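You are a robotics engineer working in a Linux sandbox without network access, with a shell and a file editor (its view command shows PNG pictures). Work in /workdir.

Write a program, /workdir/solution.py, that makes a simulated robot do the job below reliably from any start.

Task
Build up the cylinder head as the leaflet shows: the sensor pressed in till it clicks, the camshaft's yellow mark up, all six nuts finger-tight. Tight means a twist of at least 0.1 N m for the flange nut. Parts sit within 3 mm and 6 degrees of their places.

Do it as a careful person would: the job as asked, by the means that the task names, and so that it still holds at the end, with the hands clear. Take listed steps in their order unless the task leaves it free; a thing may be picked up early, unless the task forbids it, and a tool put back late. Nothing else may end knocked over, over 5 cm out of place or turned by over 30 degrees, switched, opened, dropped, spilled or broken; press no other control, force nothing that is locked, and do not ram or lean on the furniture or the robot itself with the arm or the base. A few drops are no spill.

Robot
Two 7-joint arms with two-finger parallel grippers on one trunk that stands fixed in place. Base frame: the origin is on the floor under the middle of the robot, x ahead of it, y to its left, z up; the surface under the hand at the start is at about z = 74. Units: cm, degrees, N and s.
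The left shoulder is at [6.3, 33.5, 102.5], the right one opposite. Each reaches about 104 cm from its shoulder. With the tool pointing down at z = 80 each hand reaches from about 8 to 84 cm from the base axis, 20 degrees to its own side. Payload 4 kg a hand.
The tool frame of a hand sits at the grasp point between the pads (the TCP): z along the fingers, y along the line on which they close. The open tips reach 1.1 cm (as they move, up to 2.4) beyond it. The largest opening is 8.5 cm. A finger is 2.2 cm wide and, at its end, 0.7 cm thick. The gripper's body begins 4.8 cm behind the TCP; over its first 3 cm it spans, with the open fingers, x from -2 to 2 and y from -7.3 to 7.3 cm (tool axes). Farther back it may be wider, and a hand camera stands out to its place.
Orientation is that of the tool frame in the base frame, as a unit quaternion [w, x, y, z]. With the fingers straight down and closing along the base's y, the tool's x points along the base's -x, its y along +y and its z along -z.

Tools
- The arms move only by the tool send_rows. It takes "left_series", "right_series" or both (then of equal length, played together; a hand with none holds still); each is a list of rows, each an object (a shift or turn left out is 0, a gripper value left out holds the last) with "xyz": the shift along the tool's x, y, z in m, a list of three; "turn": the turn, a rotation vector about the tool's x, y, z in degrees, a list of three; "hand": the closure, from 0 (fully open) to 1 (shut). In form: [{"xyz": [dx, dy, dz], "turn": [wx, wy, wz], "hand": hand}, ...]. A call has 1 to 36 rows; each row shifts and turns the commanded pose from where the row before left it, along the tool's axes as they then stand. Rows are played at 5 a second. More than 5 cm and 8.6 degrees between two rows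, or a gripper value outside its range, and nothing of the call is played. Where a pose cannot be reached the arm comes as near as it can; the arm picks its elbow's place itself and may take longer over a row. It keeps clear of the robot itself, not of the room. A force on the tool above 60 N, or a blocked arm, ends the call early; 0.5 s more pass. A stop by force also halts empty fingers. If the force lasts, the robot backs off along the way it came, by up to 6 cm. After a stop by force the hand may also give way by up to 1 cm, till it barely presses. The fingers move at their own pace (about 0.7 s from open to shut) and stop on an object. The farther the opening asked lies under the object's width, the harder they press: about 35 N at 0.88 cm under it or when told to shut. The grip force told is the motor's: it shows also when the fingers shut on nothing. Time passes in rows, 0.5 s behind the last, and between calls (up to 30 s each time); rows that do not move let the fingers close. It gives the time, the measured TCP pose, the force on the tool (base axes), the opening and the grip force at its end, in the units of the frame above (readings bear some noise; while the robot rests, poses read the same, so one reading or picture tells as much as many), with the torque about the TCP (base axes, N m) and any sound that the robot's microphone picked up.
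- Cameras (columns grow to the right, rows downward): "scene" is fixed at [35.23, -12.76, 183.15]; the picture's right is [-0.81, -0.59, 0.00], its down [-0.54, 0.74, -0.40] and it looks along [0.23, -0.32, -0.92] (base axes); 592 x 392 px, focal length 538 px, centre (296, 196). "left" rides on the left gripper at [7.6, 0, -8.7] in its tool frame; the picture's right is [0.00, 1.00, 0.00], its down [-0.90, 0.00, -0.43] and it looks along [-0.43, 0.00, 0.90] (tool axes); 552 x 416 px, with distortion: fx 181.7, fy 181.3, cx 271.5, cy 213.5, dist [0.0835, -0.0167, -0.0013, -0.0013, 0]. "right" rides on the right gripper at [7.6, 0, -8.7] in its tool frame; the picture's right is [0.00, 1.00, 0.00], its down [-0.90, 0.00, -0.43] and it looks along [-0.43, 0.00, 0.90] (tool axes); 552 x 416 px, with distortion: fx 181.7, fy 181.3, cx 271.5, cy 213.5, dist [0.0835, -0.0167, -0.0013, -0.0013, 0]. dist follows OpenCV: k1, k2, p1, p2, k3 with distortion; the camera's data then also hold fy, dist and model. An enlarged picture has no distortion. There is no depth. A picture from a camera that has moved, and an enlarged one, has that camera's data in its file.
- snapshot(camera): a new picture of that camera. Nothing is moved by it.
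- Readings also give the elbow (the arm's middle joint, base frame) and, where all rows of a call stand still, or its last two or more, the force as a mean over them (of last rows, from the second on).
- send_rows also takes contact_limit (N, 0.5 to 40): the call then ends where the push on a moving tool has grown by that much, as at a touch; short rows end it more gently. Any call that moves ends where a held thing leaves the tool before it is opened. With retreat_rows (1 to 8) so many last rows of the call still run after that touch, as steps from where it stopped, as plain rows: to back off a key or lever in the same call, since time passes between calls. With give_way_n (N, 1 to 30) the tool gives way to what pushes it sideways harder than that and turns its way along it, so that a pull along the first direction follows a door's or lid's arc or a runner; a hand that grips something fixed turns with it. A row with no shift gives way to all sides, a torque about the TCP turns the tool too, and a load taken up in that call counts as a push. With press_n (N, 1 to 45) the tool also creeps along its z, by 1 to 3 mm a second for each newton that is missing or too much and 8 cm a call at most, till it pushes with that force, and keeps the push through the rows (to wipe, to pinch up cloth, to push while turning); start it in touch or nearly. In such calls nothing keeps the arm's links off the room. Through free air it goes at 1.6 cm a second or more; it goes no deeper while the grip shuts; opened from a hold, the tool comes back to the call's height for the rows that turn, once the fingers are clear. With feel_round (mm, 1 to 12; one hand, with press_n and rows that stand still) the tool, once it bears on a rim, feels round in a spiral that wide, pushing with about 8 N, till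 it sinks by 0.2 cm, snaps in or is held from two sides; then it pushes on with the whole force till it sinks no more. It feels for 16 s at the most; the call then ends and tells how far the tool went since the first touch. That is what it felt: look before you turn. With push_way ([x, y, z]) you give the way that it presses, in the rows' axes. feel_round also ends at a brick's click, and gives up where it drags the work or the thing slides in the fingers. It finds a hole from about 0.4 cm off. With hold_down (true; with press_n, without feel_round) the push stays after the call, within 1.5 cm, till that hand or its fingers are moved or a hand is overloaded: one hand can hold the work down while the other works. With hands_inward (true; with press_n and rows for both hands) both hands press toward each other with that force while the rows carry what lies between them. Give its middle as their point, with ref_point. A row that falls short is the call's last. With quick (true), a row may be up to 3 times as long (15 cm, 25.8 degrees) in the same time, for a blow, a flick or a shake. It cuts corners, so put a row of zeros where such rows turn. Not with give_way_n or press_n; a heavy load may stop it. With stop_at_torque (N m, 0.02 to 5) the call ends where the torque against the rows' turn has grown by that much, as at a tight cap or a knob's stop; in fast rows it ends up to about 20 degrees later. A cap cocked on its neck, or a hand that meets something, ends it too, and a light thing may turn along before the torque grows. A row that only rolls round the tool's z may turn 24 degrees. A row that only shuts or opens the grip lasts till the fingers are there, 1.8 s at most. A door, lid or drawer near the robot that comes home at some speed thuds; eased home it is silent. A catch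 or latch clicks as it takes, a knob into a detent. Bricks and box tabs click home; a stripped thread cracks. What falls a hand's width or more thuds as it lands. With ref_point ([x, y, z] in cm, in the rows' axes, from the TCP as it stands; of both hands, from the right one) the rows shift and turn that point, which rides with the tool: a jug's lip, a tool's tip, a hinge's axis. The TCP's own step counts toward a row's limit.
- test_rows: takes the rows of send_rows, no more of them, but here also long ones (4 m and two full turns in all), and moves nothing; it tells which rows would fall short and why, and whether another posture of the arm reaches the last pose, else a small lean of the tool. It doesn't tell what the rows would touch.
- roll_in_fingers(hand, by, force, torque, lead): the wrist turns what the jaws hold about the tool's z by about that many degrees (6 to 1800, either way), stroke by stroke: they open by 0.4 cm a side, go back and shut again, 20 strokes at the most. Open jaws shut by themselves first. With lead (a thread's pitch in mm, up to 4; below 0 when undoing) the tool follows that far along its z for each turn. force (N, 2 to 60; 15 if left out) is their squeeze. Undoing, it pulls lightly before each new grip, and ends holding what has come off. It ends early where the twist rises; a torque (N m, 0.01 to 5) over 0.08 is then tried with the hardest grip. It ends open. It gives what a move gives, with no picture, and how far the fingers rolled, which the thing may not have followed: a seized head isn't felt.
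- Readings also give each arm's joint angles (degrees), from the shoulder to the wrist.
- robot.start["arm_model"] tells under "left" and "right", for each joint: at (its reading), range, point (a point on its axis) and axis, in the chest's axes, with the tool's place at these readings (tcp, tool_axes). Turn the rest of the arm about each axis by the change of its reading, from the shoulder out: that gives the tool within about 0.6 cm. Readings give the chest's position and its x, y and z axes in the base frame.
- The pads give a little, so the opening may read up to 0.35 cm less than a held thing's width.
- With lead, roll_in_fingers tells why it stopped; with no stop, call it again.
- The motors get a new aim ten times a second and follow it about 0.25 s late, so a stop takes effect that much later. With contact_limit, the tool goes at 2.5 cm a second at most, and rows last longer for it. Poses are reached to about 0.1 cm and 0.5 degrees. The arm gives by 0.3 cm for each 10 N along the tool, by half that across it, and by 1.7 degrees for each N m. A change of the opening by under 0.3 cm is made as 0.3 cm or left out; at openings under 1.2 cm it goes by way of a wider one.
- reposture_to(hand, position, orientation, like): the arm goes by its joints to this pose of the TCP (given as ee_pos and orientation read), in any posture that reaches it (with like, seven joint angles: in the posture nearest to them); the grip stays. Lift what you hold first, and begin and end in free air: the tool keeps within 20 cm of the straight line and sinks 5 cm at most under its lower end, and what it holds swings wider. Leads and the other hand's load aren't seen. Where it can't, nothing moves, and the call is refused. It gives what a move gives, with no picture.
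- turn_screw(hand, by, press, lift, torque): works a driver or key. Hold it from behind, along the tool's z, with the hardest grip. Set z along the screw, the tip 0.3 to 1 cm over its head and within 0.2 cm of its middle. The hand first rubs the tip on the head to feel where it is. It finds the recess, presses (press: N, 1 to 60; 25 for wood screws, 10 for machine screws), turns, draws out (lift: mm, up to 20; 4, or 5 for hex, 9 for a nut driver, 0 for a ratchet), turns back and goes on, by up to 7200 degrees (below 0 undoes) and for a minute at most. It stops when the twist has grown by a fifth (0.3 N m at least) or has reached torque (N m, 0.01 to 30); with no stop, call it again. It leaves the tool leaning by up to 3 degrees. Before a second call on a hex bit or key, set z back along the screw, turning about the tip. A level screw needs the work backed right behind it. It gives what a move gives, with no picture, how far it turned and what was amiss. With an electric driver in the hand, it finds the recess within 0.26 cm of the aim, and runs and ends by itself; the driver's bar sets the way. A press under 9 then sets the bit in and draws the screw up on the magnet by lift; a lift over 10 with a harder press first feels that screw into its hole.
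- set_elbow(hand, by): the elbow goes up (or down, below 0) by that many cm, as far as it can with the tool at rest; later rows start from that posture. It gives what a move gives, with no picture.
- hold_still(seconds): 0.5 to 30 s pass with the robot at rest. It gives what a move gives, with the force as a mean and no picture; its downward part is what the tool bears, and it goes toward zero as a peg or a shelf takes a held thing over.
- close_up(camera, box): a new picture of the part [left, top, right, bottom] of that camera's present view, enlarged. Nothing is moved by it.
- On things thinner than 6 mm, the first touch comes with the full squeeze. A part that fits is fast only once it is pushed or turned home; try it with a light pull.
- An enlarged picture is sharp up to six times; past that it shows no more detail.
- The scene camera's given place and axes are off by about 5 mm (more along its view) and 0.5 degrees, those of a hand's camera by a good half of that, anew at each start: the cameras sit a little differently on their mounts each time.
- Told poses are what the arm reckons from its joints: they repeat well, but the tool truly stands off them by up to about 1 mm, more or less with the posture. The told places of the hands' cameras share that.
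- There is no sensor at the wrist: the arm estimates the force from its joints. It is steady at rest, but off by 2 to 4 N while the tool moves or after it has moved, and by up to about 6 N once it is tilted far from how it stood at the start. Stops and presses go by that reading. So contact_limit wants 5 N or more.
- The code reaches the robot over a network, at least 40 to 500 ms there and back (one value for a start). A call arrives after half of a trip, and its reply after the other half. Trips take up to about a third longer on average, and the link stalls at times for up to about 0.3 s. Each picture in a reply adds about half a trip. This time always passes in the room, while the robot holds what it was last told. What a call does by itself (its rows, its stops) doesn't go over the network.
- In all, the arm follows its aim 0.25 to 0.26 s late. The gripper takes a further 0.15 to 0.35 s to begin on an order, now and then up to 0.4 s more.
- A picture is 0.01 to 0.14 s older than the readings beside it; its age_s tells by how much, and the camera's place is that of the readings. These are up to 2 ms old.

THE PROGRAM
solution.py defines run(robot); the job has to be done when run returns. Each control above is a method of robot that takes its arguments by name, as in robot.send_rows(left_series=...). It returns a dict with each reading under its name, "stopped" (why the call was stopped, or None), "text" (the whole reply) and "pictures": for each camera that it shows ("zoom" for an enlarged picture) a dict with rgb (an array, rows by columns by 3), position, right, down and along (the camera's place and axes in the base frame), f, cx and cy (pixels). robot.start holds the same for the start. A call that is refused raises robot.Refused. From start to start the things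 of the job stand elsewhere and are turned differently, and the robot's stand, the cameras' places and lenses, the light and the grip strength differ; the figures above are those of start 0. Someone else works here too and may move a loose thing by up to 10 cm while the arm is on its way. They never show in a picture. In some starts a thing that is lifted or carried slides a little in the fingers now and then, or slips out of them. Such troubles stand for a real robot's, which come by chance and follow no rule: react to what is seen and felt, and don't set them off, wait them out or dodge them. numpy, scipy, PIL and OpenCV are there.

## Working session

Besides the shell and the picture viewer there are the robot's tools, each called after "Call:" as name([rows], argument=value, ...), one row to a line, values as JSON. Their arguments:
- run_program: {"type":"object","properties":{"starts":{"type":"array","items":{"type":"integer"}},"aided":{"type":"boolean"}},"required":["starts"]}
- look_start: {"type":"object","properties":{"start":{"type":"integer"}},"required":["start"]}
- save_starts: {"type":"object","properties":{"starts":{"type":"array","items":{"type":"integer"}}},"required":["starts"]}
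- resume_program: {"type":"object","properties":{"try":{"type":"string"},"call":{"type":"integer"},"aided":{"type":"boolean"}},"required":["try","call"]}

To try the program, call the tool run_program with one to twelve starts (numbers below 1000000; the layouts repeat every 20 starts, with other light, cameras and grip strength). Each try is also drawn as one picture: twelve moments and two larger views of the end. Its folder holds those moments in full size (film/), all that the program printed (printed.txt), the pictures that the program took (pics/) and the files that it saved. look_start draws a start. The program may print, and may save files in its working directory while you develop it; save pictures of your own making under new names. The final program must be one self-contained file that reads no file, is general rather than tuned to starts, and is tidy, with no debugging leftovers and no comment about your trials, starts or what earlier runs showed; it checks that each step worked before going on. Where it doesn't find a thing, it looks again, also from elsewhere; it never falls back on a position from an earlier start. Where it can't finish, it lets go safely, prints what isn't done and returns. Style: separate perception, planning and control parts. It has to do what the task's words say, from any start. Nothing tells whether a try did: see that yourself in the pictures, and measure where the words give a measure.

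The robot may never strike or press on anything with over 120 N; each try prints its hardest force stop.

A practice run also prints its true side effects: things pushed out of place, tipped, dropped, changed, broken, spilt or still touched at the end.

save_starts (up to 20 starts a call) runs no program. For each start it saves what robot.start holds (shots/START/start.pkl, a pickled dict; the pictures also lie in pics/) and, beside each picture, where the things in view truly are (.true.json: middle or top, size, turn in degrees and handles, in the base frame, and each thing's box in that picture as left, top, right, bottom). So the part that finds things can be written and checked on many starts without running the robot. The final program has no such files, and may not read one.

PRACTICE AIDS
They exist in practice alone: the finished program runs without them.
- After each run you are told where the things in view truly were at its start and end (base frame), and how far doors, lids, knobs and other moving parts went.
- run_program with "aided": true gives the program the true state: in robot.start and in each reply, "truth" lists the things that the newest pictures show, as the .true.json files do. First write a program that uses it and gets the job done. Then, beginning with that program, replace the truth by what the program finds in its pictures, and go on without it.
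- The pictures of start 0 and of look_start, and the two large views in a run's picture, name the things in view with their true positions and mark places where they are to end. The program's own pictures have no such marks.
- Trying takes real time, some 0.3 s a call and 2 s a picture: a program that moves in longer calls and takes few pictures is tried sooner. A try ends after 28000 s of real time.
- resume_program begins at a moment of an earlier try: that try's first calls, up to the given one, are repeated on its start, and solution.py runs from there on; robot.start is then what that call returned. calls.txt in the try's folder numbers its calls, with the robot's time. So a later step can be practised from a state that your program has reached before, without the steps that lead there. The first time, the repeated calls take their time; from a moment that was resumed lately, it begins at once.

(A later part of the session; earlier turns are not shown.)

```bash
cd /workdir; cat src/25_scene.py src/27_checks.py
```

```text
# ======================================================================================
# Perception: the things on the bench
# ======================================================================================

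BENCH_HEIGHT = 74.0
LEAST_SUPPORT = 0.38
TIPPINGS = np.array([turn(Y, pitch) @ turn(X, roll) for pitch in range(-20, 21, 2) for roll in range(-20, 21, 2)])


def camera_pose(picture):
    axes = np.array([picture["right"], picture["down"], picture["along"]]).T
    return pose_of(Rotation.from_matrix(axes).as_matrix(), picture["position"])


def swivelled(kind, pose, yaws):
    """The pose, turned by each yaw about the upright through the thing's middle."""
    middle = shift(*carry(pose, kind.middle))
    return [middle @ turn(Z, yaw) @ inverse(middle) @ pose for yaw in yaws]


def distinct(matches, count, apart=(3, 40)):
    """The best matches whose poses differ by more than that distance or angle."""
    kept = []
    for match in sorted(matches, key=lambda match: -match[0]):
        if len(kept) < count and all(np.any(np.array(gap_between(match[1], other[1])) > apart) for other in kept):
            kept.append(match)
    return kept


def bench_points(view, level):
    """The points of the bench's top that the view shows bare."""
    bare = view.looks[BENCH] > np.delete(view.looks, [BENCH, STEEL], 0).max(0)
    patches = blobs(cv2.morphologyEx(np.uint8(bare), cv2.MORPH_OPEN, disc(3)), 1500)
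    pixels = np.vstack([np.zeros((0, 2)), *(patch[::3] for patch in patches)])
    return view.at_height(pixels[view.rays(pixels)[:, 2] < -0.2], level)


def inside(outline, point):
    """How far the point lies inside a convex outline on the bench."""
    return cv2.pointPolygonTest(outline, (float(point[0]), float(point[1])), True)


def find_large(view, kind, spots, yaws, fits_in):
    """Finds a large thing that stands near one of the spots, turned by one of yaws(spot)."""
    gains = gains_over(view, np.where(view.blocked, UNKNOWN, BENCH))
    matches = [match_colours(view, gains, kind.body, [moved(turn(Z, yaw), spot) for yaw in yaws(spot)], 9)[0]
               for spot in spots]
    things = [Thing(kind, np.eye(4), 0.0)]
    for _, pose in distinct([match for match in matches if fits_in(match[1])], 6, (4, 15)):
        for _ in range(2):
            _, pose = match_colours(view, gains, kind.body, swivelled(kind, pose, range(-8, 9, 2)), 3, 80)[0]
        fit = fit_edges(view, kind.body, pose, pose, (0.7, 0.7, 0.4, 0.1, 0.1, 2))
        things.append(Thing(kind, fit.pose, fit.support))
    return max(things, key=lambda thing: thing.support)


def find_head(view):
    """The head, which stands on the bench and faces the robot; None where it is not seen."""
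    points = bench_points(view, BENCH_HEIGHT)
    points = points[np.hypot(*points[:, :2].T) < 125]
    if len(points) < 100:
        return None
    bench = cv2.convexHull(np.float32(points[:, :2]))
    spots = [np.array([x, y, BENCH_HEIGHT]) for x in range(0, 106, 13) for y in range(-91, 92, 13)
             if inside(bench, (x, y)) > 0 and np.hypot(x, y) < 105]
    head = find_large(view, HEAD, spots, lambda spot: heading(spot) - 90 + np.arange(-72, 73, 12),
                      lambda pose: inside(bench, pose[:3, 3]) > 5)
    return head if head.support > 0.5 else None


def find_leaflet(view, head):
    """The leaflet, which stands behind the head and faces it; None where it is not seen."""
    spots = carry(head.pose, [(x, y, 0) for x in range(-26, 27, 13) for y in (22, 35)])
    leaflet = find_large(view, LEAFLET, spots, lambda spot: heading(head.pose[:3, 0]) + np.arange(-30, 31, 10),
                         lambda pose: True)
    return leaflet if leaflet.support > 0.5 else None


def is_tipped(pose):
    return np.abs(pose[2, :3]).max() < np.cos(np.radians(1.5))


def stands_out(view, gains, thing):
    """Whether the thing's silhouette differs from the background; of a standing adjuster, its top."""
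    body = thing.body
    if thing.kind is ADJUSTER and thing.pose[2, 2] > 0.9:
        body = body.only([-2, -1])
    region = view.mask(body)
    judged = region & gains.any(0)
    return judged.sum() > 0.35 * region.sum() and np.mean(gains[UNKNOWN, judged] > 1) > 0.6


def marked_roll(view, pose):
    """The camshaft's pose, rolled so that its mark falls where the view shows yellow."""
    red, green, blue = cv2.split(np.float32(view.rgb) + 6)
    yellow = np.float32((green > 2.1 * blue) & (green > 0.65 * red))
    yellow = cv2.GaussianBlur(yellow, (0, 0), 0.3 * view.scale(pose[:3, 3]))
    mark = CAMSHAFT.body.only(CAMSHAFT.body.materials == BRASS)
    rolled = [pose @ turn(X, roll) for roll in sorted(range(-180, 180, 4), key=abs)]
    return max(rolled, key=lambda pose: yellow[view.mask(mark.at(pose))].sum())


class Scene:
    """What is known of the bench: the fixtures, the loose parts and those that are fitted."""

    def __init__(self, head):
        self.head, self.fixtures = head, [head]
        self.loose, self.fitted, self.clutter = [], [], []
        self.flat = Relief(head.pose @ shift(-80, -40), 0.1, np.full((900, 1650), self.level, np.float32))
        self.bare = Relief(self.flat.frame, 1.0, np.zeros((90, 165), np.uint8))
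        self.bench = np.float32(carry(head.pose, lifted(rectangle(both(20), both(10)), 0, 2))[:, :2])
        self.lay_ground()

    @property
    def level(self):
        return self.head.pose[2, 3]

    def lay_ground(self):
        """Maps the tops of all that stays in place. Beyond the bench's sides and back it puts walls."""
        ground = self.flat.raised_by(*(thing.body for thing in self.fixtures))
        self.footing = ground.widened(-0.2)
        corners = np.int32(ground.cells(lifted(self.bench, self.level, 2)))
        free = cv2.fillConvexPoly(np.zeros(ground.heights.shape, np.uint8), corners, 1)
        free[:int(ground.cells(carry(self.head.pose, -7 * Y))[1]), corners[:, 0].min():corners[:, 0].max()] = 1
        self.ground = ground.raised_by(*self.clutter)
        np.maximum(self.ground.heights, self.level + 14, out=self.ground.heights, where=free == 0)

    def things(self, but=None):
        return [thing for thing in (*self.fixtures, *self.fitted, *self.loose) if thing is not but]

    def screen(self, but=None):
        return join(*(thing.body for thing in self.things(but)))

    def one(self, kind):
        return next((thing for thing in self.things() if thing.kind is kind), None)

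    def inland(self, points):
        """How far each point lies inside the bench's known outline."""
        sides = unit(np.roll(self.bench, -1, 0) - self.bench)[:, ::-1] * [-1, 1]
        return (points[..., :2] @ sides.T - np.sum(sides * self.bench, 1)).min(-1)

    def note_bench(self, view):
        """Adds what the view shows bare to what is known of the bench's top."""
        seen, cells = self.bare.heights, np.int32(np.round(self.bare.cells(bench_points(view, self.level))))
        cells = cells[np.all((cells >= 0) & (cells < seen.shape[::-1]), 1)]
        seen[cells[:, 1], cells[:, 0]] = 1
        for whole in blobs(cv2.morphologyEx(seen, cv2.MORPH_CLOSE, disc(2)), 100)[:1]:
            self.bench = cv2.convexHull(np.float32(np.vstack([self.bare.points(whole)[:, :2], self.bench])))[:, 0]

    def gains(self, view):
        """The colour gains over the flat tops of the bench and of the known things."""
        rows, columns = np.mgrid[2:view.size[1]:4, 2:view.size[0]:4]
        on_bench = self.inland(view.at_height(np.dstack([columns, rows]), self.level)) > 0.3
        background = cv2.resize(np.uint8(np.where(on_bench, BENCH, UNKNOWN)), tuple(view.size),
                                interpolation=cv2.INTER_NEAREST)
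        view.paint(background, self.screen())
        plain = np.uint8(np.isin(background, (BENCH, WOOD, PLATE)) & ~view.blocked)
        background[cv2.erode(plain, disc(1 + 0.08 * view.scale_at_height(self.level))) == 0] = UNKNOWN
        return gains_over(view, background)

    def resting_poses(self, view, kind, pose):
        """The poses near that one, seen at the same place, in which the thing may rest."""
        def along_ray(pose, rise):
            middle = carry(pose, kind.middle)
            return moved(pose, view.at_height(view.project(middle), middle[2] + rise) - middle)

        def dropped(pose, tippings):
            for _ in range(3):
                middle = shift(*carry(pose, kind.middle))
                tipped = middle @ tippings @ inverse(middle) @ pose
                gaps = self.footing.clearance(tipped, kind.skin)
                best = np.argmax(gaps - 0.3 * np.sqrt(1 - np.minimum(tippings[:, 2, 2], 1)))
                if abs(gaps[best]) < 0.1:
                    return [along_ray(tipped[best], -gaps[best])]
                pose = along_ray(pose, -gaps[best])
            return []

        lowest = carry(pose, kind.skin)[:, 2].min()
        on_bench = along_ray(pose, self.level - lowest)
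        if kind in WOODEN_KINDS:
            return [on_bench]
        poses = [resting for start in (on_bench, along_ray(on_bench, PLATE_TOP), pose)
                 for tippings in (np.eye(4)[None], TIPPINGS)[kind is CAMSHAFT:] for resting in dropped(start, tippings)]
        return [pose for _, pose in distinct([(-index, pose) for index, pose in enumerate(poses)], 3, (0.3, 3))]

    def settle(self, view, kind, pose, leeway, screen, coarse=True):
        """Fits the thing to the view's edges; a tipped thing is free to tip further."""
        frame = moved(turn(Z, heading(pose[:3, 0])), carry(pose, kind.middle))
        tipping = (0.15, 3, 3) if is_tipped(pose) else (0.05, 0.2, 0.2)
        if kind is CAMSHAFT:
            rough = fit_edges(view, kind.body, pose, frame, (2 * leeway, leeway, 0.15, 0.01, 1, 1), screen, coarse)
            pose, tipping, coarse = marked_roll(view, rough.pose), (0.15, 5, 1), False
            frame = moved(frame, carry(pose, kind.middle) - frame[:3, 3])
        fit = fit_edges(view, kind.body, pose, frame, (leeway, leeway, *tipping, leeway * 30 / kind.radius), screen, coarse)
        return Thing(kind, fit.pose, fit.support)

    def recognise(self, view, gains, kinds, patch):
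        """The thing of one of these kinds that best explains a patch of the picture, or None."""
        screen = join(*(thing.body for thing in self.fixtures))
        ray = unit(view.rays(patch[len(patch) // 2]))
        enter, leave = screen.crossings([view.eye], [ray])
        level = max([self.level, *(view.eye[2] + ray[2] * enter[leave > enter])]) if kinds[0].radius < 4 else self.level
        spot = view.at_height(patch.mean(0), level + 0.8) - 0.8 * Z
        size = np.linalg.norm(patch - patch.mean(0), axis=1).max() / view.scale(spot)
        matches = []
        for kind in [kind for kind in kinds if kind.radius < 4 * size]:
            reach = abs(size - kind.radius) + 0.15 * kind.radius + 0.5
            for rest, like in kind.rests:
                poses = [kind.laid(rest, yaw, spot) for yaw in range(0, 360 // like, 15 if kind.radius < 5 else 6)]
                found = match_colours(view, gains, kind.body, poses, reach, 22 + 2 * kind.radius)
                matches += [(*match, kind) for match in distinct(found, 2)]
        matches.sort(key=lambda match: -match[0])
        best = 0.0, None
        for score, pose, kind in matches[:5]:
            if score < max(0.7 * matches[0][0], 0.25 * kind.radius ** 2):
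                continue
            _, pose = match_colours(view, gains, kind.body, swivelled(kind, pose, range(-6, 7, 3)), 0.5, 70)[0]
            for resting in self.resting_poses(view, kind, pose):
                thing = self.settle(view, kind, resting, 0.12 + 0.015 * kind.radius, screen)
                merit = (thing.support + 0.7 * score / matches[0][0]
                         - 0.03 * is_tipped(resting) - 0.2 * (resting[2, 2] < -0.5))
                if merit > best[0] and thing.support > LEAST_SUPPORT and stands_out(view, gains, thing):
                    best = merit, thing
        return best[1]

    def shows(self, view, thing):
        """Whether the view shows enough of the thing to judge by."""
        points = thing.skin[np.linspace(0, len(thing.kind.skin) - 1, 60, dtype=int)]
        points = points[view.holds(view.project(points))]
        column, row = np.int32(view.project(points)).T
        points = points[~view.blocked[row, column]]
        if len(points) < {CAMSHAFT: 58, **dict.fromkeys(WOODEN_KINDS, 40)}.get(thing.kind, 52):
            return False
        enter, leave = self.head.body.crossings(points, unit(view.eye - points), 0.1)
        return np.sum(~np.any(leave > np.maximum(enter, 0), 1)) > 35

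    def observe(self, view, kinds, beliefs, afresh=None):
        """Brings the beliefs about things of these kinds in line with the view."""
        doubted = []
        for thing in [thing for thing in beliefs if thing.kind in kinds and self.shows(view, thing)]:
            again = self.settle(view, thing.kind, thing.pose, 0.1, self.screen(but=thing), False)
            if again.support > max(0.6, thing.support - 0.1) and thing is not afresh:
                thing.pose, thing.support = again.pose, again.support
            else:
                beliefs.remove(thing)
                doubted.append(thing)
        gains, scale = self.gains(view), view.scale_at_height(self.level)
        odd = np.uint8(gains[WOOD if kinds is WOODEN_KINDS else UNKNOWN] > 1.2)
        odd = cv2.morphologyEx(odd, cv2.MORPH_CLOSE, disc(1))
        regions = [view.mask(thing.body) & gains.any(0) for thing in doubted]
        doubted = [thing for thing, region in zip(doubted, regions) if odd[region].sum() >= 0.15 * region.sum()]
        while True:
            wanted = [kind for kind in kinds if kind in SMALL_KINDS or not self.one(kind)]
            solid = cv2.morphologyEx(odd, cv2.MORPH_OPEN, disc(0.3 * scale))
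            patches = wanted and blobs(solid, 0.5 * (scale * min(kind.radius for kind in wanted) ** 0.7) ** 2)
            if not patches:
                break
            thing = self.recognise(view, gains, wanted, patches[0])
            covered = thing and view.mask(thing.body, 0.2 * scale)
            if thing and np.any(solid[covered]) and self.shows(view, thing):
                beliefs.append(thing)
                gains[:, covered], odd[covered] = 0, 0
                doubted = [other for other in doubted if (
                    np.linalg.norm(other.middle - thing.middle) > 1.5 if thing.kind in SMALL_KINDS
                    else other.kind is not thing.kind)]
            else:
                odd[patches[0][:, 1], patches[0][:, 0]] = 0
        beliefs += doubted

    def unexplained(self, view, thickness):
        """The patches of the view, at least so thick, that nothing known explains, as points on the bench."""
        odd = np.uint8(self.gains(view)[UNKNOWN] > 1.2)
        odd = cv2.morphologyEx(odd, cv2.MORPH_OPEN, disc(thickness / 2 * view.scale_at_height(self.level)))
        return [view.at_height(patch, self.level) for patch in blobs(odd, 12)]

    def note_clutter(self, view):
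        """Takes every bulky thing that is not known for a tall obstacle."""
        for patch in self.unexplained(view, 4.5):
            corners = cv2.boxPoints(cv2.minAreaRect(np.float32(patch[:, :2])))
            self.clutter.append(prism("dark", corners, self.level, self.level + 24))

    def relief(self):
        """The tops of everything, in coarse cells."""
        return self.ground.raised_by(*(thing.body for thing in (*self.fitted, *self.loose))).coarser(4)

    def relief_around(self, kind, pose):
        """In fine cells, the tops that fingers have to mind at a part in that pose."""
        middle = carry(pose, kind.middle)
        others = [thing.body for thing in (*self.fitted, *self.loose) if thing.kind is not kind
                  or (kind is not CAMSHAFT and np.linalg.norm(thing.middle - middle) > 0.8)]
        return self.ground.around(middle, 16).raised_by(*others).hollowed(kind.body.at(pose))


# ======================================================================================
# Perception: the head from close by, and the parts in the hand and in their seats
# ======================================================================================

def head_near(view, scene, point, leeway, screen=None):
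    """The head's pose as the view shows it near that point."""
    frame = pose_of(scene.head.pose[:3, :3], point)
    screens = [thing.body for thing in (*scene.fitted, *scene.loose)] + ([screen] if screen else [])
    fit = fit_edges(view, HEAD.body, scene.head.pose, frame, (leeway, leeway, 0.02, 0.02, 0.02, 2 * leeway),
                    join(*screens) if screens else None, leeway > 0.1)
    return fit if fit.support > 0.45 else Fit(scene.head.pose)


def lying_pose(view, scene, thing):
    """Fits a loose part anew, from close by. It gives None where it is no longer there."""
    frame = shift(*thing.middle)
    fit = fit_edges(view, thing.kind.body, thing.pose, frame,
                    (0.12, 0.12, 0.005, 0.05, 0.05, 4 / thing.kind.radius), scene.screen(but=thing))
    if fit.samples < 30:
        return thing.pose
    return fit.pose if fit.support > LEAST_SUPPORT else None


def held_pose(view, tool, load):
    """Fits the part between the pads, and tells whether it has slid along them or swivelled on them."""
    contact = tool @ shift(z=1.6) @ turn(Y, angle_about(Y, Z, -tool[2, :3]))
    swivel, roll = 8 / max(1.0, load.kind.radius / 3), 5 if load.kind is CAMSHAFT else 0.7
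    steady, free = (fit_edges(view, load.kind.body, tool @ load.pose, contact, spread) for spread in (
        (0.06, 0.04, 0.02, 0.7, 0.15 * load.kind.radius, 0.7), (0.25, 0.04, 0.4, roll, swivel, roll)))
    fit = free if free.support > steady.support + 0.1 else steady
    held = Thing(load.kind, inverse(tool) @ fit.pose, fit.support)
    return held, fit is free or np.linalg.norm(held.middle - load.middle) > 0.16 + 0.06 * load.kind.radius


def seated_pose(view, scene, thing):
    """Fits a part that has been put into its seat: first as if it sat well, then more freely."""
    pose = marked_roll(view, thing.pose) if thing.kind is CAMSHAFT else thing.pose
    head = head_near(view, scene, thing.middle, 0.1).pose @ inverse(scene.head.pose)
    swing, spin = 2 / thing.kind.radius, 8 if thing.kind is NUT else 2 / thing.kind.radius
    tight = np.array([0.04, 0.04, 0.15, 2 if thing.kind is CAMSHAFT else swing, swing, spin])
    well, loosely = (fit_edges(view, thing.kind.body, head @ pose, pose @ shift(*thing.kind.middle), spread,
                               scene.screen(but=thing)) for spread in (tight, np.maximum(tight, [0.4, 0.4, 0.6, *[8 * swing] * 3])))
    fit = loosely if loosely.support > well.support + 0.12 else well
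    return Thing(thing.kind, inverse(head) @ fit.pose, fit.support)
```

```bash
cd /workdir; cat src/30_reach.py src/33_holds.py src/35_routes.py
```

```text
# ======================================================================================
# Planning: what the arms can reach
# ======================================================================================

class Reach:
    """An arm's posture for a pose of its tool, with the elbow straight above the shoulder's line."""

    MOST_BEND = 114
    SWIVEL = np.radians(25)     # how far the elbow may truly stand to either side

    def __init__(self, start, side):
        chest = pose_of(np.array(start["chest axes"]).T, start["chest position"])
        model = start["arm_model"][side]
        joints, tcp = carry(chest, model["point"]), carry(chest, model["tcp"])
        self.sign = -np.sign(model["axis"][0][2])
        self.shoulder = np.array([*joints[0, :2], joints[1, 2]])
        self.upper, self.lower, self.tool = (
            np.linalg.norm(a - b) for a, b in ((joints[1], joints[3]), (joints[3], joints[5]), (joints[5], tcp)))
        self.longest = self.upper + self.lower - 0.5

    def wrist(self, poses):
        return poses[..., :3, 3] - self.tool * poses[..., :3, 2]

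    def posture(self, poses):
        """The wrist's distance, the forearm's direction, the wrist's bend in the arm's plane and
        at worst, and the twist of the last joint."""
        wrist, fingers_way = self.wrist(poses), poses[..., :3, 2]
        distance = np.linalg.norm(wrist - self.shoulder, axis=-1)
        out = unit(wrist - self.shoulder)
        hinge = unit(np.cross(Z, out))
        along = np.clip((self.upper ** 2 - self.lower ** 2 + distance ** 2) / (2 * distance),
                        -self.upper, self.upper)[..., None]
        elbow = self.shoulder + along * out + np.sqrt(self.upper ** 2 - along ** 2) * np.cross(out, hinge)
        forearm = unit(wrist - elbow)
        below = np.cross(hinge, forearm)
        dip = np.arctan2(np.sum(fingers_way * below, -1), np.sum(fingers_way * forearm, -1))
        raised = np.maximum(np.radians(20) - dip, 0)[..., None]
        bend_axis = np.cross(np.cos(raised) * forearm - np.sin(raised) * below, fingers_way)
        twist = np.arctan2(-np.sum(bend_axis * poses[..., :3, 0], -1), -np.sum(bend_axis * poses[..., :3, 1], -1))
        sideways = np.tan(self.SWIVEL) * np.linalg.norm(np.cross(forearm, out), axis=-1, keepdims=True) * hinge
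        bend = np.maximum(*(angle_between(forearm + side, fingers_way) for side in both(sideways)))
        return distance, forearm, np.degrees(dip), bend, np.degrees(twist)

    def twist(self, pose):
        return self.posture(pose)[4]

    def strain(self, poses):
        """How awkward each pose is for the arm; infinite where it is out of reach."""
        distance, _, dip, bend, twist = self.posture(poses)
        strain = (np.maximum(distance - self.longest + 2, 0) / 4 + (twist / 170) ** 4
                  + np.maximum(25 - dip, 0) / 30 + np.maximum(bend - self.MOST_BEND + 8, 0) / 16)
        fine = (distance < self.longest) & (distance > 28) & (dip > 0) & (bend < self.MOST_BEND) & (np.abs(twist) < 148)
        return np.where(fine, strain, np.inf)

    def leaned_in(self, pose):
        """The pose, leaned about its TCP as little as brings it within reach."""
        for _ in range(40):
            distance, forearm, _, bend, _ = self.posture(pose)
            excess = max(np.degrees((distance - self.longest) / self.tool), (bend - self.MOST_BEND) / 2)
            if excess < 0:
                break
            lean = turn(np.cross(pose[:3, 2], forearm), min(excess + 0.05, 5))
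            pose = pose_of(lean[:3, :3] @ pose[:3, :3], pose[:3, 3])
        return pose

    def swing(self, start, goal, start_twist, count=32):
        """Poses on the straight line from start to goal that keep the last joint in its range."""
        axis = np.cross(start[:3, 2], goal[:3, 2])
        lean, goal_twist = angle_between(start[:3, 2], goal[:3, 2]), self.twist(goal)
        start_twist += wrapped(self.twist(start) - start_twist)
        poses = []
        for part in np.linspace(0, 1, count + 1):
            pose = pose_of(turn(axis, lean * part)[:3, :3] @ start[:3, :3],
                           start[:3, 3] + part * (goal[:3, 3] - start[:3, 3]))
            pose = pose @ turn(Z, start_twist + part * (goal_twist - start_twist) - self.twist(pose))
            poses.append(pose)
        return np.array(poses)

    def parking(self):
        side = np.sign(self.shoulder[1])
        return pointing_down(self.shoulder + [14, 28 * side, 9], 63 * side)

    def viewpoint(self, target, height):
        """A pose from which the camera sees the target, from as nearly above as the arm reaches."""
        out = unit((target - self.shoulder) * [1, 1, 0])
        for back in np.arange(0, 80, 2.0):
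            lean = 12 + np.degrees(np.arctan2(back, height)) / 2 + min(back, 12)
            tool = pointing_down((0, 0, 0), heading(out)) @ turn(Y, lean)
            pose = moved(tool, target + height * Z - back * out - carry(tool, CAMERA_MOUNT[:3, 3]))
            if np.linalg.norm(self.wrist(pose) - self.shoulder) < self.longest - 1:
                break
        return pose, back


# ======================================================================================
# Planning: holds, and the transfers that bring a part to its seat
# ======================================================================================

HOVER = 4.0                 # from how high the tool comes straight down
MOST_LEAN, MOST_TILT = 62, 35
MARGIN_COSTS = {0.1: 1.5, 0.3: 0.7, 0.7: 0.2, 1.2: 0.0}
REGRASP_COST = 2.0
DEPTHS = np.array([0.45, 0.6, 0.75, 0.9, 1.1, 1.35, 1.65, 2.0, 2.5])
HAND = join(PALM, WRIST)
HAND_SKIN = HAND.skin(2.0)
GRIPPER_SKIN = join(HAND, fingers(0), fingers(4), fingers(FULL_OPENING)).skin(2.0)


@dataclass(eq=False)
class Seat:
    """A place for a part. It may be let go as much as `drop` above it."""
    kind: Kind
    pose: np.ndarray
    drop: float = 0.0
    entry: float = 0.0      # how far above the seat the part first meets what guides it
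    thing: Thing = None     # the part that sits in it
    fast: bool = False      # whether that part has been pressed or screwed home


@dataclass
class Holds:
    """The ways to hold a kind of part: the tool's poses in its frame, the widths and the costs."""
    tools: np.ndarray
    widths: np.ndarray
    costs: np.ndarray


@dataclass
class Transfer:
    side: str
    thing: Thing
    seat: Seat
    pick: np.ndarray        # the tool's pose where it takes the part
    goal: np.ndarray        # the part's pose where it is let go
    width: float
    cost: float


@lru_cache
def finger_skin(opening, wider):
    """Points that cover the fingers on their way between an opening and a wider one."""
    openings = np.minimum(np.linspace(opening, opening + wider, 2 + int(wider)), FULL_OPENING)
    bodies = [fingers(each) for each in openings]
    return np.vstack([join(*(body.only([0, 1, 6, 7]) for body in bodies)).skin(0.6),
                      join(bodies[0], bodies[-1]).skin(1.1)])


def pinch_holds(kind, pinch, lean):
    """The holds on one pair of faces at one lean, as (tool pose in the part's frame, width, cost)."""
    frame = pinch.frame @ turn(Y, lean)
    grid = np.meshgrid(*(np.linspace(-half, half, 1 + int(half / 0.05)) for half in pinch.half))
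    face = carry(turn(Y, -lean), np.c_[grid[0].ravel(), np.zeros(grid[0].size), grid[1].ravel()])[:, ::2]
    skin, middle = carry(inverse(frame), kind.skin), carry(inverse(frame), kind.middle)[::2]
    proud = skin[np.abs(skin[:, 1]) > pinch.width / 2 + 0.05]
    sparse, tip = skin[::1 + len(skin) // 80], fingertip(pinch.width)
    for slide in np.arange(-2.0, 2.1, 0.5):
        beside = np.abs(face[:, 0] - slide) < PAD_HALF_WIDTH - 0.05
        if beside.sum() < 3:
            continue
        deepest = proud[np.abs(proud[:, 0] - slide) < PAD_HALF_WIDTH + 0.1, 2].min(initial=np.inf) - 0.1
        for depth in face[beside, 1].min() + DEPTHS:
            touch = face[beside & (face[:, 1] < depth - 0.05)]
            inset = np.minimum(PAD_HALF_WIDTH - np.abs(touch[:, 0] - slide), depth - touch[:, 1]).max()
            spread, lever = np.sqrt(12 * touch.var(0).sum()), np.linalg.norm(touch.mean(0) - middle)
            if depth > deepest or inset < 0.35 or spread < 0.6:
                continue
            cost = 0.5 / spread + 0.3 / inset + 0.04 * kind.radius * lever + 0.1 * abs(slide) + 0.1 * pinch.width
            for flip in (UPRIGHT, turn(Z, 180)):
                tool = shift(slide, 0, depth - tip) @ flip
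                if not HAND.contains(carry(inverse(tool), sparse), 0.6).any():
                    yield frame @ tool, round(pinch.width, 1), cost


def shaft_holds(width=1.9):
    """The holds on the camshaft. The pads only just fit between two cams, which then keep it from swivelling."""
    for x, depth, lean, spin, flip in product(both(5.25), (0.8, 1.2), (-2.5, 0, 2.5), np.arange(0, 360, 7.5), (0, 180)):
        tool = shift(x) @ turn(X, spin) @ turn(Y, lean) @ shift(z=depth - fingertip(width)) @ turn(Z, flip)
        yield tool, width, 0.3 * abs(x - CAMSHAFT.middle[0]) + 0.8 / depth + 0.6 * abs(lean)


@lru_cache
def holds_on(kind):
    leans = range(0, 360 if kind.turns % 2 else 181, 15)
    found = [hold for pinch in kind.pinches for lean in leans for hold in pinch_holds(kind, pinch, lean)]
    return Holds(*map(np.array, zip(*(shaft_holds() if kind is CAMSHAFT else found))))


def way_in(tools):
    """The direction from which the fingers slide over a part: from above, as far as the pads allow."""
    across = tools[..., :3, 1]
    return unit(Z - across * across[..., 2:])


def raised(poses, offsets):
    poses = poses.copy()
    poses[..., :3, 3] += offsets
    return poses


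def cramping(relief, tools, skin, drop):
    """For each tool pose the cost of the fingers' tight room, and how far it must be raised."""
    costs, rises = np.full(len(tools), np.inf), np.zeros(len(tools))
    tilted = np.abs(tools[:, 2, 1]) > 0.05
    backed = raised(tools, 2 * way_in(tools))
    lowest = skin[skin[:, 2] > skin[:, 2].max() - 0.05][::3]
    alive = np.flatnonzero(relief.clearance(tools, lowest) > 0.15 - drop)
    for margin, cost in MARGIN_COSTS.items():
        gaps = relief.widened(margin).clearance(tools[alive], skin)
        aside = tilted[alive]
        gaps[aside] = np.minimum(gaps[aside], relief.widened(margin).clearance(backed[alive[aside]], skin))
        rise = np.maximum(0.15 - gaps, 0)
        alive, rise = alive[rise <= drop], rise[rise <= drop]
        better = cost + rise < costs[alive]
        costs[alive[better]], rises[alive[better]] = (cost + rise)[better], rise[better]
    return costs, rises


class Planner:
    """Chooses how to take a part and where to put it, for the scene as it is now."""

    def __init__(self, scene, reaches, failures):
        self.scene, self.reaches, self.failures = scene, reaches, failures
        self.relief = scene.relief()
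        self.accesses = {}

    def rate(self, tools, widths, place):
        """For each arm the costs of tool poses at a place, and the poses, raised as far as they must be."""
        lean = np.degrees(np.arccos(np.clip(-tools[..., 2, 2], -1, 1)))
        tilt = np.degrees(np.arcsin(np.minimum(np.abs(tools[..., 2, 1]), 1)))
        costs = 0.6 * (lean / 45) ** 2 + 0.3 * (tilt / 15) ** 2
        fine = (lean < MOST_LEAN) & (tilt < MOST_TILT)
        strains = np.full((len(self.reaches), *fine.shape), np.inf)
        for strain, reach in zip(strains, self.reaches.values()):
            strain[fine] = np.maximum(reach.strain(tools[fine]), reach.strain(raised(tools[fine], 1.5 * Z)))
        fine = np.isfinite(strains).any(0)
        drop = getattr(place, "drop", 0.0)
        fine[fine] = self.relief.widened(0.8).clearance(tools[fine], HAND_SKIN) > 0.5 - drop
        near, rises = self.scene.relief_around(place.kind, place.pose), np.zeros(fine.shape)
        for width in np.unique(widths):
            some = fine & (widths == width)
            cramp, rises[some] = cramping(near, tools[some], finger_skin(width, place.kind.play), drop)
            costs[some] += cramp
        for failed in self.failures:
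            costs += ((np.linalg.norm(tools[..., :3, 3] - failed[:3, 3], axis=-1) < 0.6)
                      & (np.einsum("...ij,ij->...", tools[..., :3, :3], failed[:3, :3]) > 2.85))
        return dict(zip(self.reaches, np.where(fine, costs, np.inf) + strains)), raised(tools, rises[..., None] * Z)

    def ways_at(self, place, holds):
        """For each arm and each hold on a part in a place: the least cost, with the tool's pose."""
        likes = np.array([place.pose @ turn(Z, angle) for angle in np.arange(0, 360, 360 / place.kind.turns)])
        costs, tools = self.rate(likes[:, None] @ holds.tools, holds.widths, place)
        best = {side: (cost.argmin(0), np.arange(len(holds.costs))) for side, cost in costs.items()}
        return {side: (costs[side][index], tools[index]) for side, index in best.items()}

    def access(self, place):
        if place not in self.accesses:
            self.accesses[place] = self.ways_at(place, holds_on(place.kind))
        return self.accesses[place]

    def transfer(self, thing, seat, usual):
        """The cheapest way to bring the thing into the seat with one hold; `usual` is the arm at hand."""
        holds, options = holds_on(thing.kind), []
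        for side in self.reaches:
            (taking, picks), (putting, places) = self.access(thing)[side], self.access(seat)[side]
            total = holds.costs + taking + putting + 0.4 * (side != usual)
            best = total.argmin()
            goal = places[best] @ inverse(picks[best]) @ thing.pose
            options.append(Transfer(side, thing, seat, picks[best], goal, holds.widths[best], total[best]))
        return min(options, key=lambda option: option.cost)

    def free_spots(self, kind, count=6):
        """Flat and roomy places, near the head and the robot, where a part may be set down."""
        heights = self.relief.heights
        points = self.relief.points(np.indices(heights.shape)[::-1].reshape(2, -1).T).reshape(*heights.shape, 3)
        points[..., 2] = heights
        flat = cv2.morphologyEx(heights, cv2.MORPH_GRADIENT, disc(1)) < 0.05
        flat &= (heights < self.scene.level + 1) & (self.scene.inland(points) > 1)
        room = cv2.distanceTransform(np.uint8(flat), cv2.DIST_L2, 5) * self.relief.cell - kind.radius
        far = np.min([np.linalg.norm((points - reach.shoulder)[..., :2], axis=-1) for reach in self.reaches.values()], 0)
        merit = (np.minimum(room, 4) - 0.2 * np.maximum(far - 62, 0)
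                 - 0.05 * np.linalg.norm(points - self.scene.head.middle, axis=-1))
        merit[room < 0.6] = -np.inf
        for _ in range(count):
            best = np.unravel_index(merit.argmax(), merit.shape)
            if np.isfinite(merit[best]):
                yield points[best]
                merit[np.linalg.norm(points - points[best], axis=-1) < 10] = -np.inf

    def stops(self, kind, rests):
        """Places where a part may be set down, to be taken anew."""
        if kind is CAMSHAFT:
            saddles = [Seat(kind, self.scene.head.pose @ shift(z=CAM_AXIS) @ turn(X, roll), entry=4.5)
                       for roll in (-30, -22.5, -15, -7.5, 7.5, 15, 22.5, 30)]
            return saddles + [Seat(kind, rest.pose @ shift(z=REST_AXIS) @ turn(Z, yaw) @ turn(X, roll), entry=2.0)
                              for rest in self.scene.fixtures if rest.kind is REST
                              for yaw in (0, 180) for roll in range(0, 360, 15)]
        return [Seat(kind, kind.laid(rest, yaw, spot)) for spot in self.free_spots(kind)
                for rest, like in rests for yaw in range(0, 360 // like, 30)]

    def onward_costs(self, seats, stops):
        """For each stop, the cost of all the transfers that lead from there to a seat."""
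        costs = np.array([[self.access(place)[side][0] for side in self.reaches] for place in (*seats, *stops)])
        onward = np.r_[np.zeros(len(seats)), np.full(len(stops), np.inf)]
        for _ in range(8):
            putting = holds_on(seats[0].kind).costs + (costs + onward[:, None, None]).min(0)
            onward[len(seats):] = REGRASP_COST + (costs[len(seats):] + putting).min((1, 2))
        return onward[len(seats):]

    def next_transfer(self, things, seats, usual):
        """The transfer that best begins to bring one of the things into one of the seats, or None."""
        kind = seats[0].kind
        best = min((self.transfer(thing, seat, usual) for thing in things for seat in seats), key=lambda way: way.cost)
        for rests, good_enough in ((kind.rests[:1], 5.5), (kind.rests, 9.0)):
            if best.cost < good_enough:
                break
            stops = self.stops(kind, rests)
            for stop, onward in zip(stops, self.onward_costs(seats, stops)):
                for thing in things:
                    way = self.transfer(thing, stop, usual)
                    way.cost += onward
                    best = min(best, way, key=lambda way: way.cost)
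        return best if np.isfinite(best.cost) else None

    def resting_place(self, side, load, width, seats):
        """The first of the seats, or else the best stop, for a part that is held as it is: (seat, goal)."""
        held = Holds(inverse(load.pose)[None], np.array([round(width, 1)]), np.zeros(1))
        for places in (seats, *(self.stops(load.kind, rests) for rests in (load.kind.rests[:1], load.kind.rests))):
            ways = [(*self.ways_at(place, held)[side], place) for place in places]
            for cost, tool, place in sorted(ways, key=lambda way: way[0][0])[:1]:
                if np.isfinite(cost[0]):
                    return place, tool[0] @ load.pose
        return None

    def upright_tool(self, thing, depth, width, yaws):
        """The arm and the tool's pose that best bring the fingertips, straight from above, so far up the thing."""
        point, options = carry(thing.pose, depth * Z), []
        for side, reach in self.reaches.items():
            tools = np.array([reach.leaned_in(pointing_down(point + (fingertip(width) + HOVER) * Z, yaw)) for yaw in yaws])
            tools[:, :3, 3] = point - fingertip(width) * tools[:, :3, 2]
            costs = self.rate(tools, width, thing)[0][side] + angle_between(tools[:, :3, 2], -Z)
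            options.append((costs.min(), side, tools[costs.argmin()]))
        cost, side, tool = min(options, key=lambda option: option[0])
        return (side, tool) if np.isfinite(cost) else None

    def widest_opening(self, transfer):
        """How far the fingers may stand open as they come down on the part."""
        kind = transfer.thing.kind
        near = self.scene.relief_around(kind, transfer.thing.pose)
        for play in (kind.play + 1.3, kind.play + 0.6):
            if cramping(near, transfer.pick[None], finger_skin(transfer.width, play), 0)[0][0] <= MARGIN_COSTS[0.3]:
                return min(transfer.width + play, FULL_OPENING)
        return transfer.width + kind.play


# ======================================================================================
# Planning: the ways between poses, and where to look from
# ======================================================================================

def arched(heights):
    """The lowest arch over the heights: it rises and falls but once, without dents."""
    index = np.arange(len(heights))
    first, last, here = index[:, None, None], index[:, None], index
    share = (here - first) / np.maximum(last - first, 1)
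    chords = heights[first] * (1 - share) + heights[last] * share
    return np.where((first <= here) & (here <= last), chords, 0).max((0, 1))


def route(reach, relief, skin, start, goal, twist):
    """Three legs from start to goal: straight up, across above the tops, and straight down."""
    line = reach.swing(start, goal, twist)
    rises = np.zeros(len(line))
    for _ in range(4):
        poses = np.array([reach.leaned_in(pose) for pose in raised(line, rises[:, None] * Z)])
        lack = 2.0 - relief.widened(1.6).clearance(poses, skin)
        if lack.max() < 0.3:
            break
        rises = arched(rises + np.maximum(lack, 0))
    return [start, poses[0]], poses, [poses[-1], reach.leaned_in(goal)]


def paced(poses, stride=4.7, sweep=8.2):
    """Poses along the same way, a row apart, with a gentle start and end."""
    steps = np.array([step_between(a, b) for a, b in zip(poses, poses[1:])])
    lengths = np.maximum(np.linalg.norm(steps[:, :3], axis=1) / stride,
                         np.linalg.norm(steps[:, 3:], axis=1) / sweep) + 1e-9
    marks = np.r_[0, np.cumsum(lengths)]
    speeds = np.ones(int(np.ceil(marks[-1] + 1)) if marks[-1] > 0.5 else 1)
    speeds[[0, -1]] = 0.5
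    result = []
    for mark in np.cumsum(speeds) / speeds.sum() * marks[-1]:
        index = min(np.searchsorted(marks, mark, "right") - 1, len(steps) - 1)
        result.append(poses[index] @ nudge(steps[index] * (mark - marks[index]) / lengths[index]))
    return result


def lookout(reach, scene, thing, near, shunned=()):
    """The tool's pose, not far from `near`, from which the camera best sees the thing; or None."""
    target, nearest = thing.middle, 17 + 1.1 * thing.kind.radius
    slopes = [(0, 0), *((slant, yaw) for slant in (18, 30, 48) for yaw in range(0, 360, 30))]
    sights = np.array([turn(Z, yaw) @ turn(Y, 180 - slant) for slant, yaw in slopes])
    points = thing.skin[np.linspace(0, len(thing.kind.skin) - 1, 30, dtype=int)]
    screen, costs, poses = scene.screen(but=thing), [], []
    for sight, (slant, _) in zip(sights, slopes):
        enter, leave = screen.crossings(points, unit(target - nearest * sight[:3, 2] - points), 0.1)
        hidden = np.mean(np.any((leave > enter) & (enter > 0), 1))
        again = sum(angle_between(sight[:3, 2], target - eye) < 25 for eye in shunned)
        for further in (0, 8, 20):
            for roll in range(0, 360, 30):
                poses.append(moved(sight, target) @ turn(Z, roll) @ shift(z=-nearest - further)
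                             @ turn(Y, 15) @ shift(*-CAMERA_MOUNT[:3, 3]))
                costs.append(5 * hidden + ((slant - 26) / 30) ** 2 + further / 12 + 2 * again)
    poses = np.array(poses)
    costs += reach.strain(poses) + np.linalg.norm(poses[:, :3, 3] - near[:3, 3], axis=1) / 40
    costs += (3 - np.einsum("nij,ij->n", poses[:, :3, :3], near[:3, :3])) / 5
    order = np.argsort(costs)[:min(200, np.isfinite(costs).sum())]
    clear = scene.relief().widened(1.6).clearance(poses[order], GRIPPER_SKIN) > 1.5
    return poses[order[clear][0]] if clear.any() else None
```

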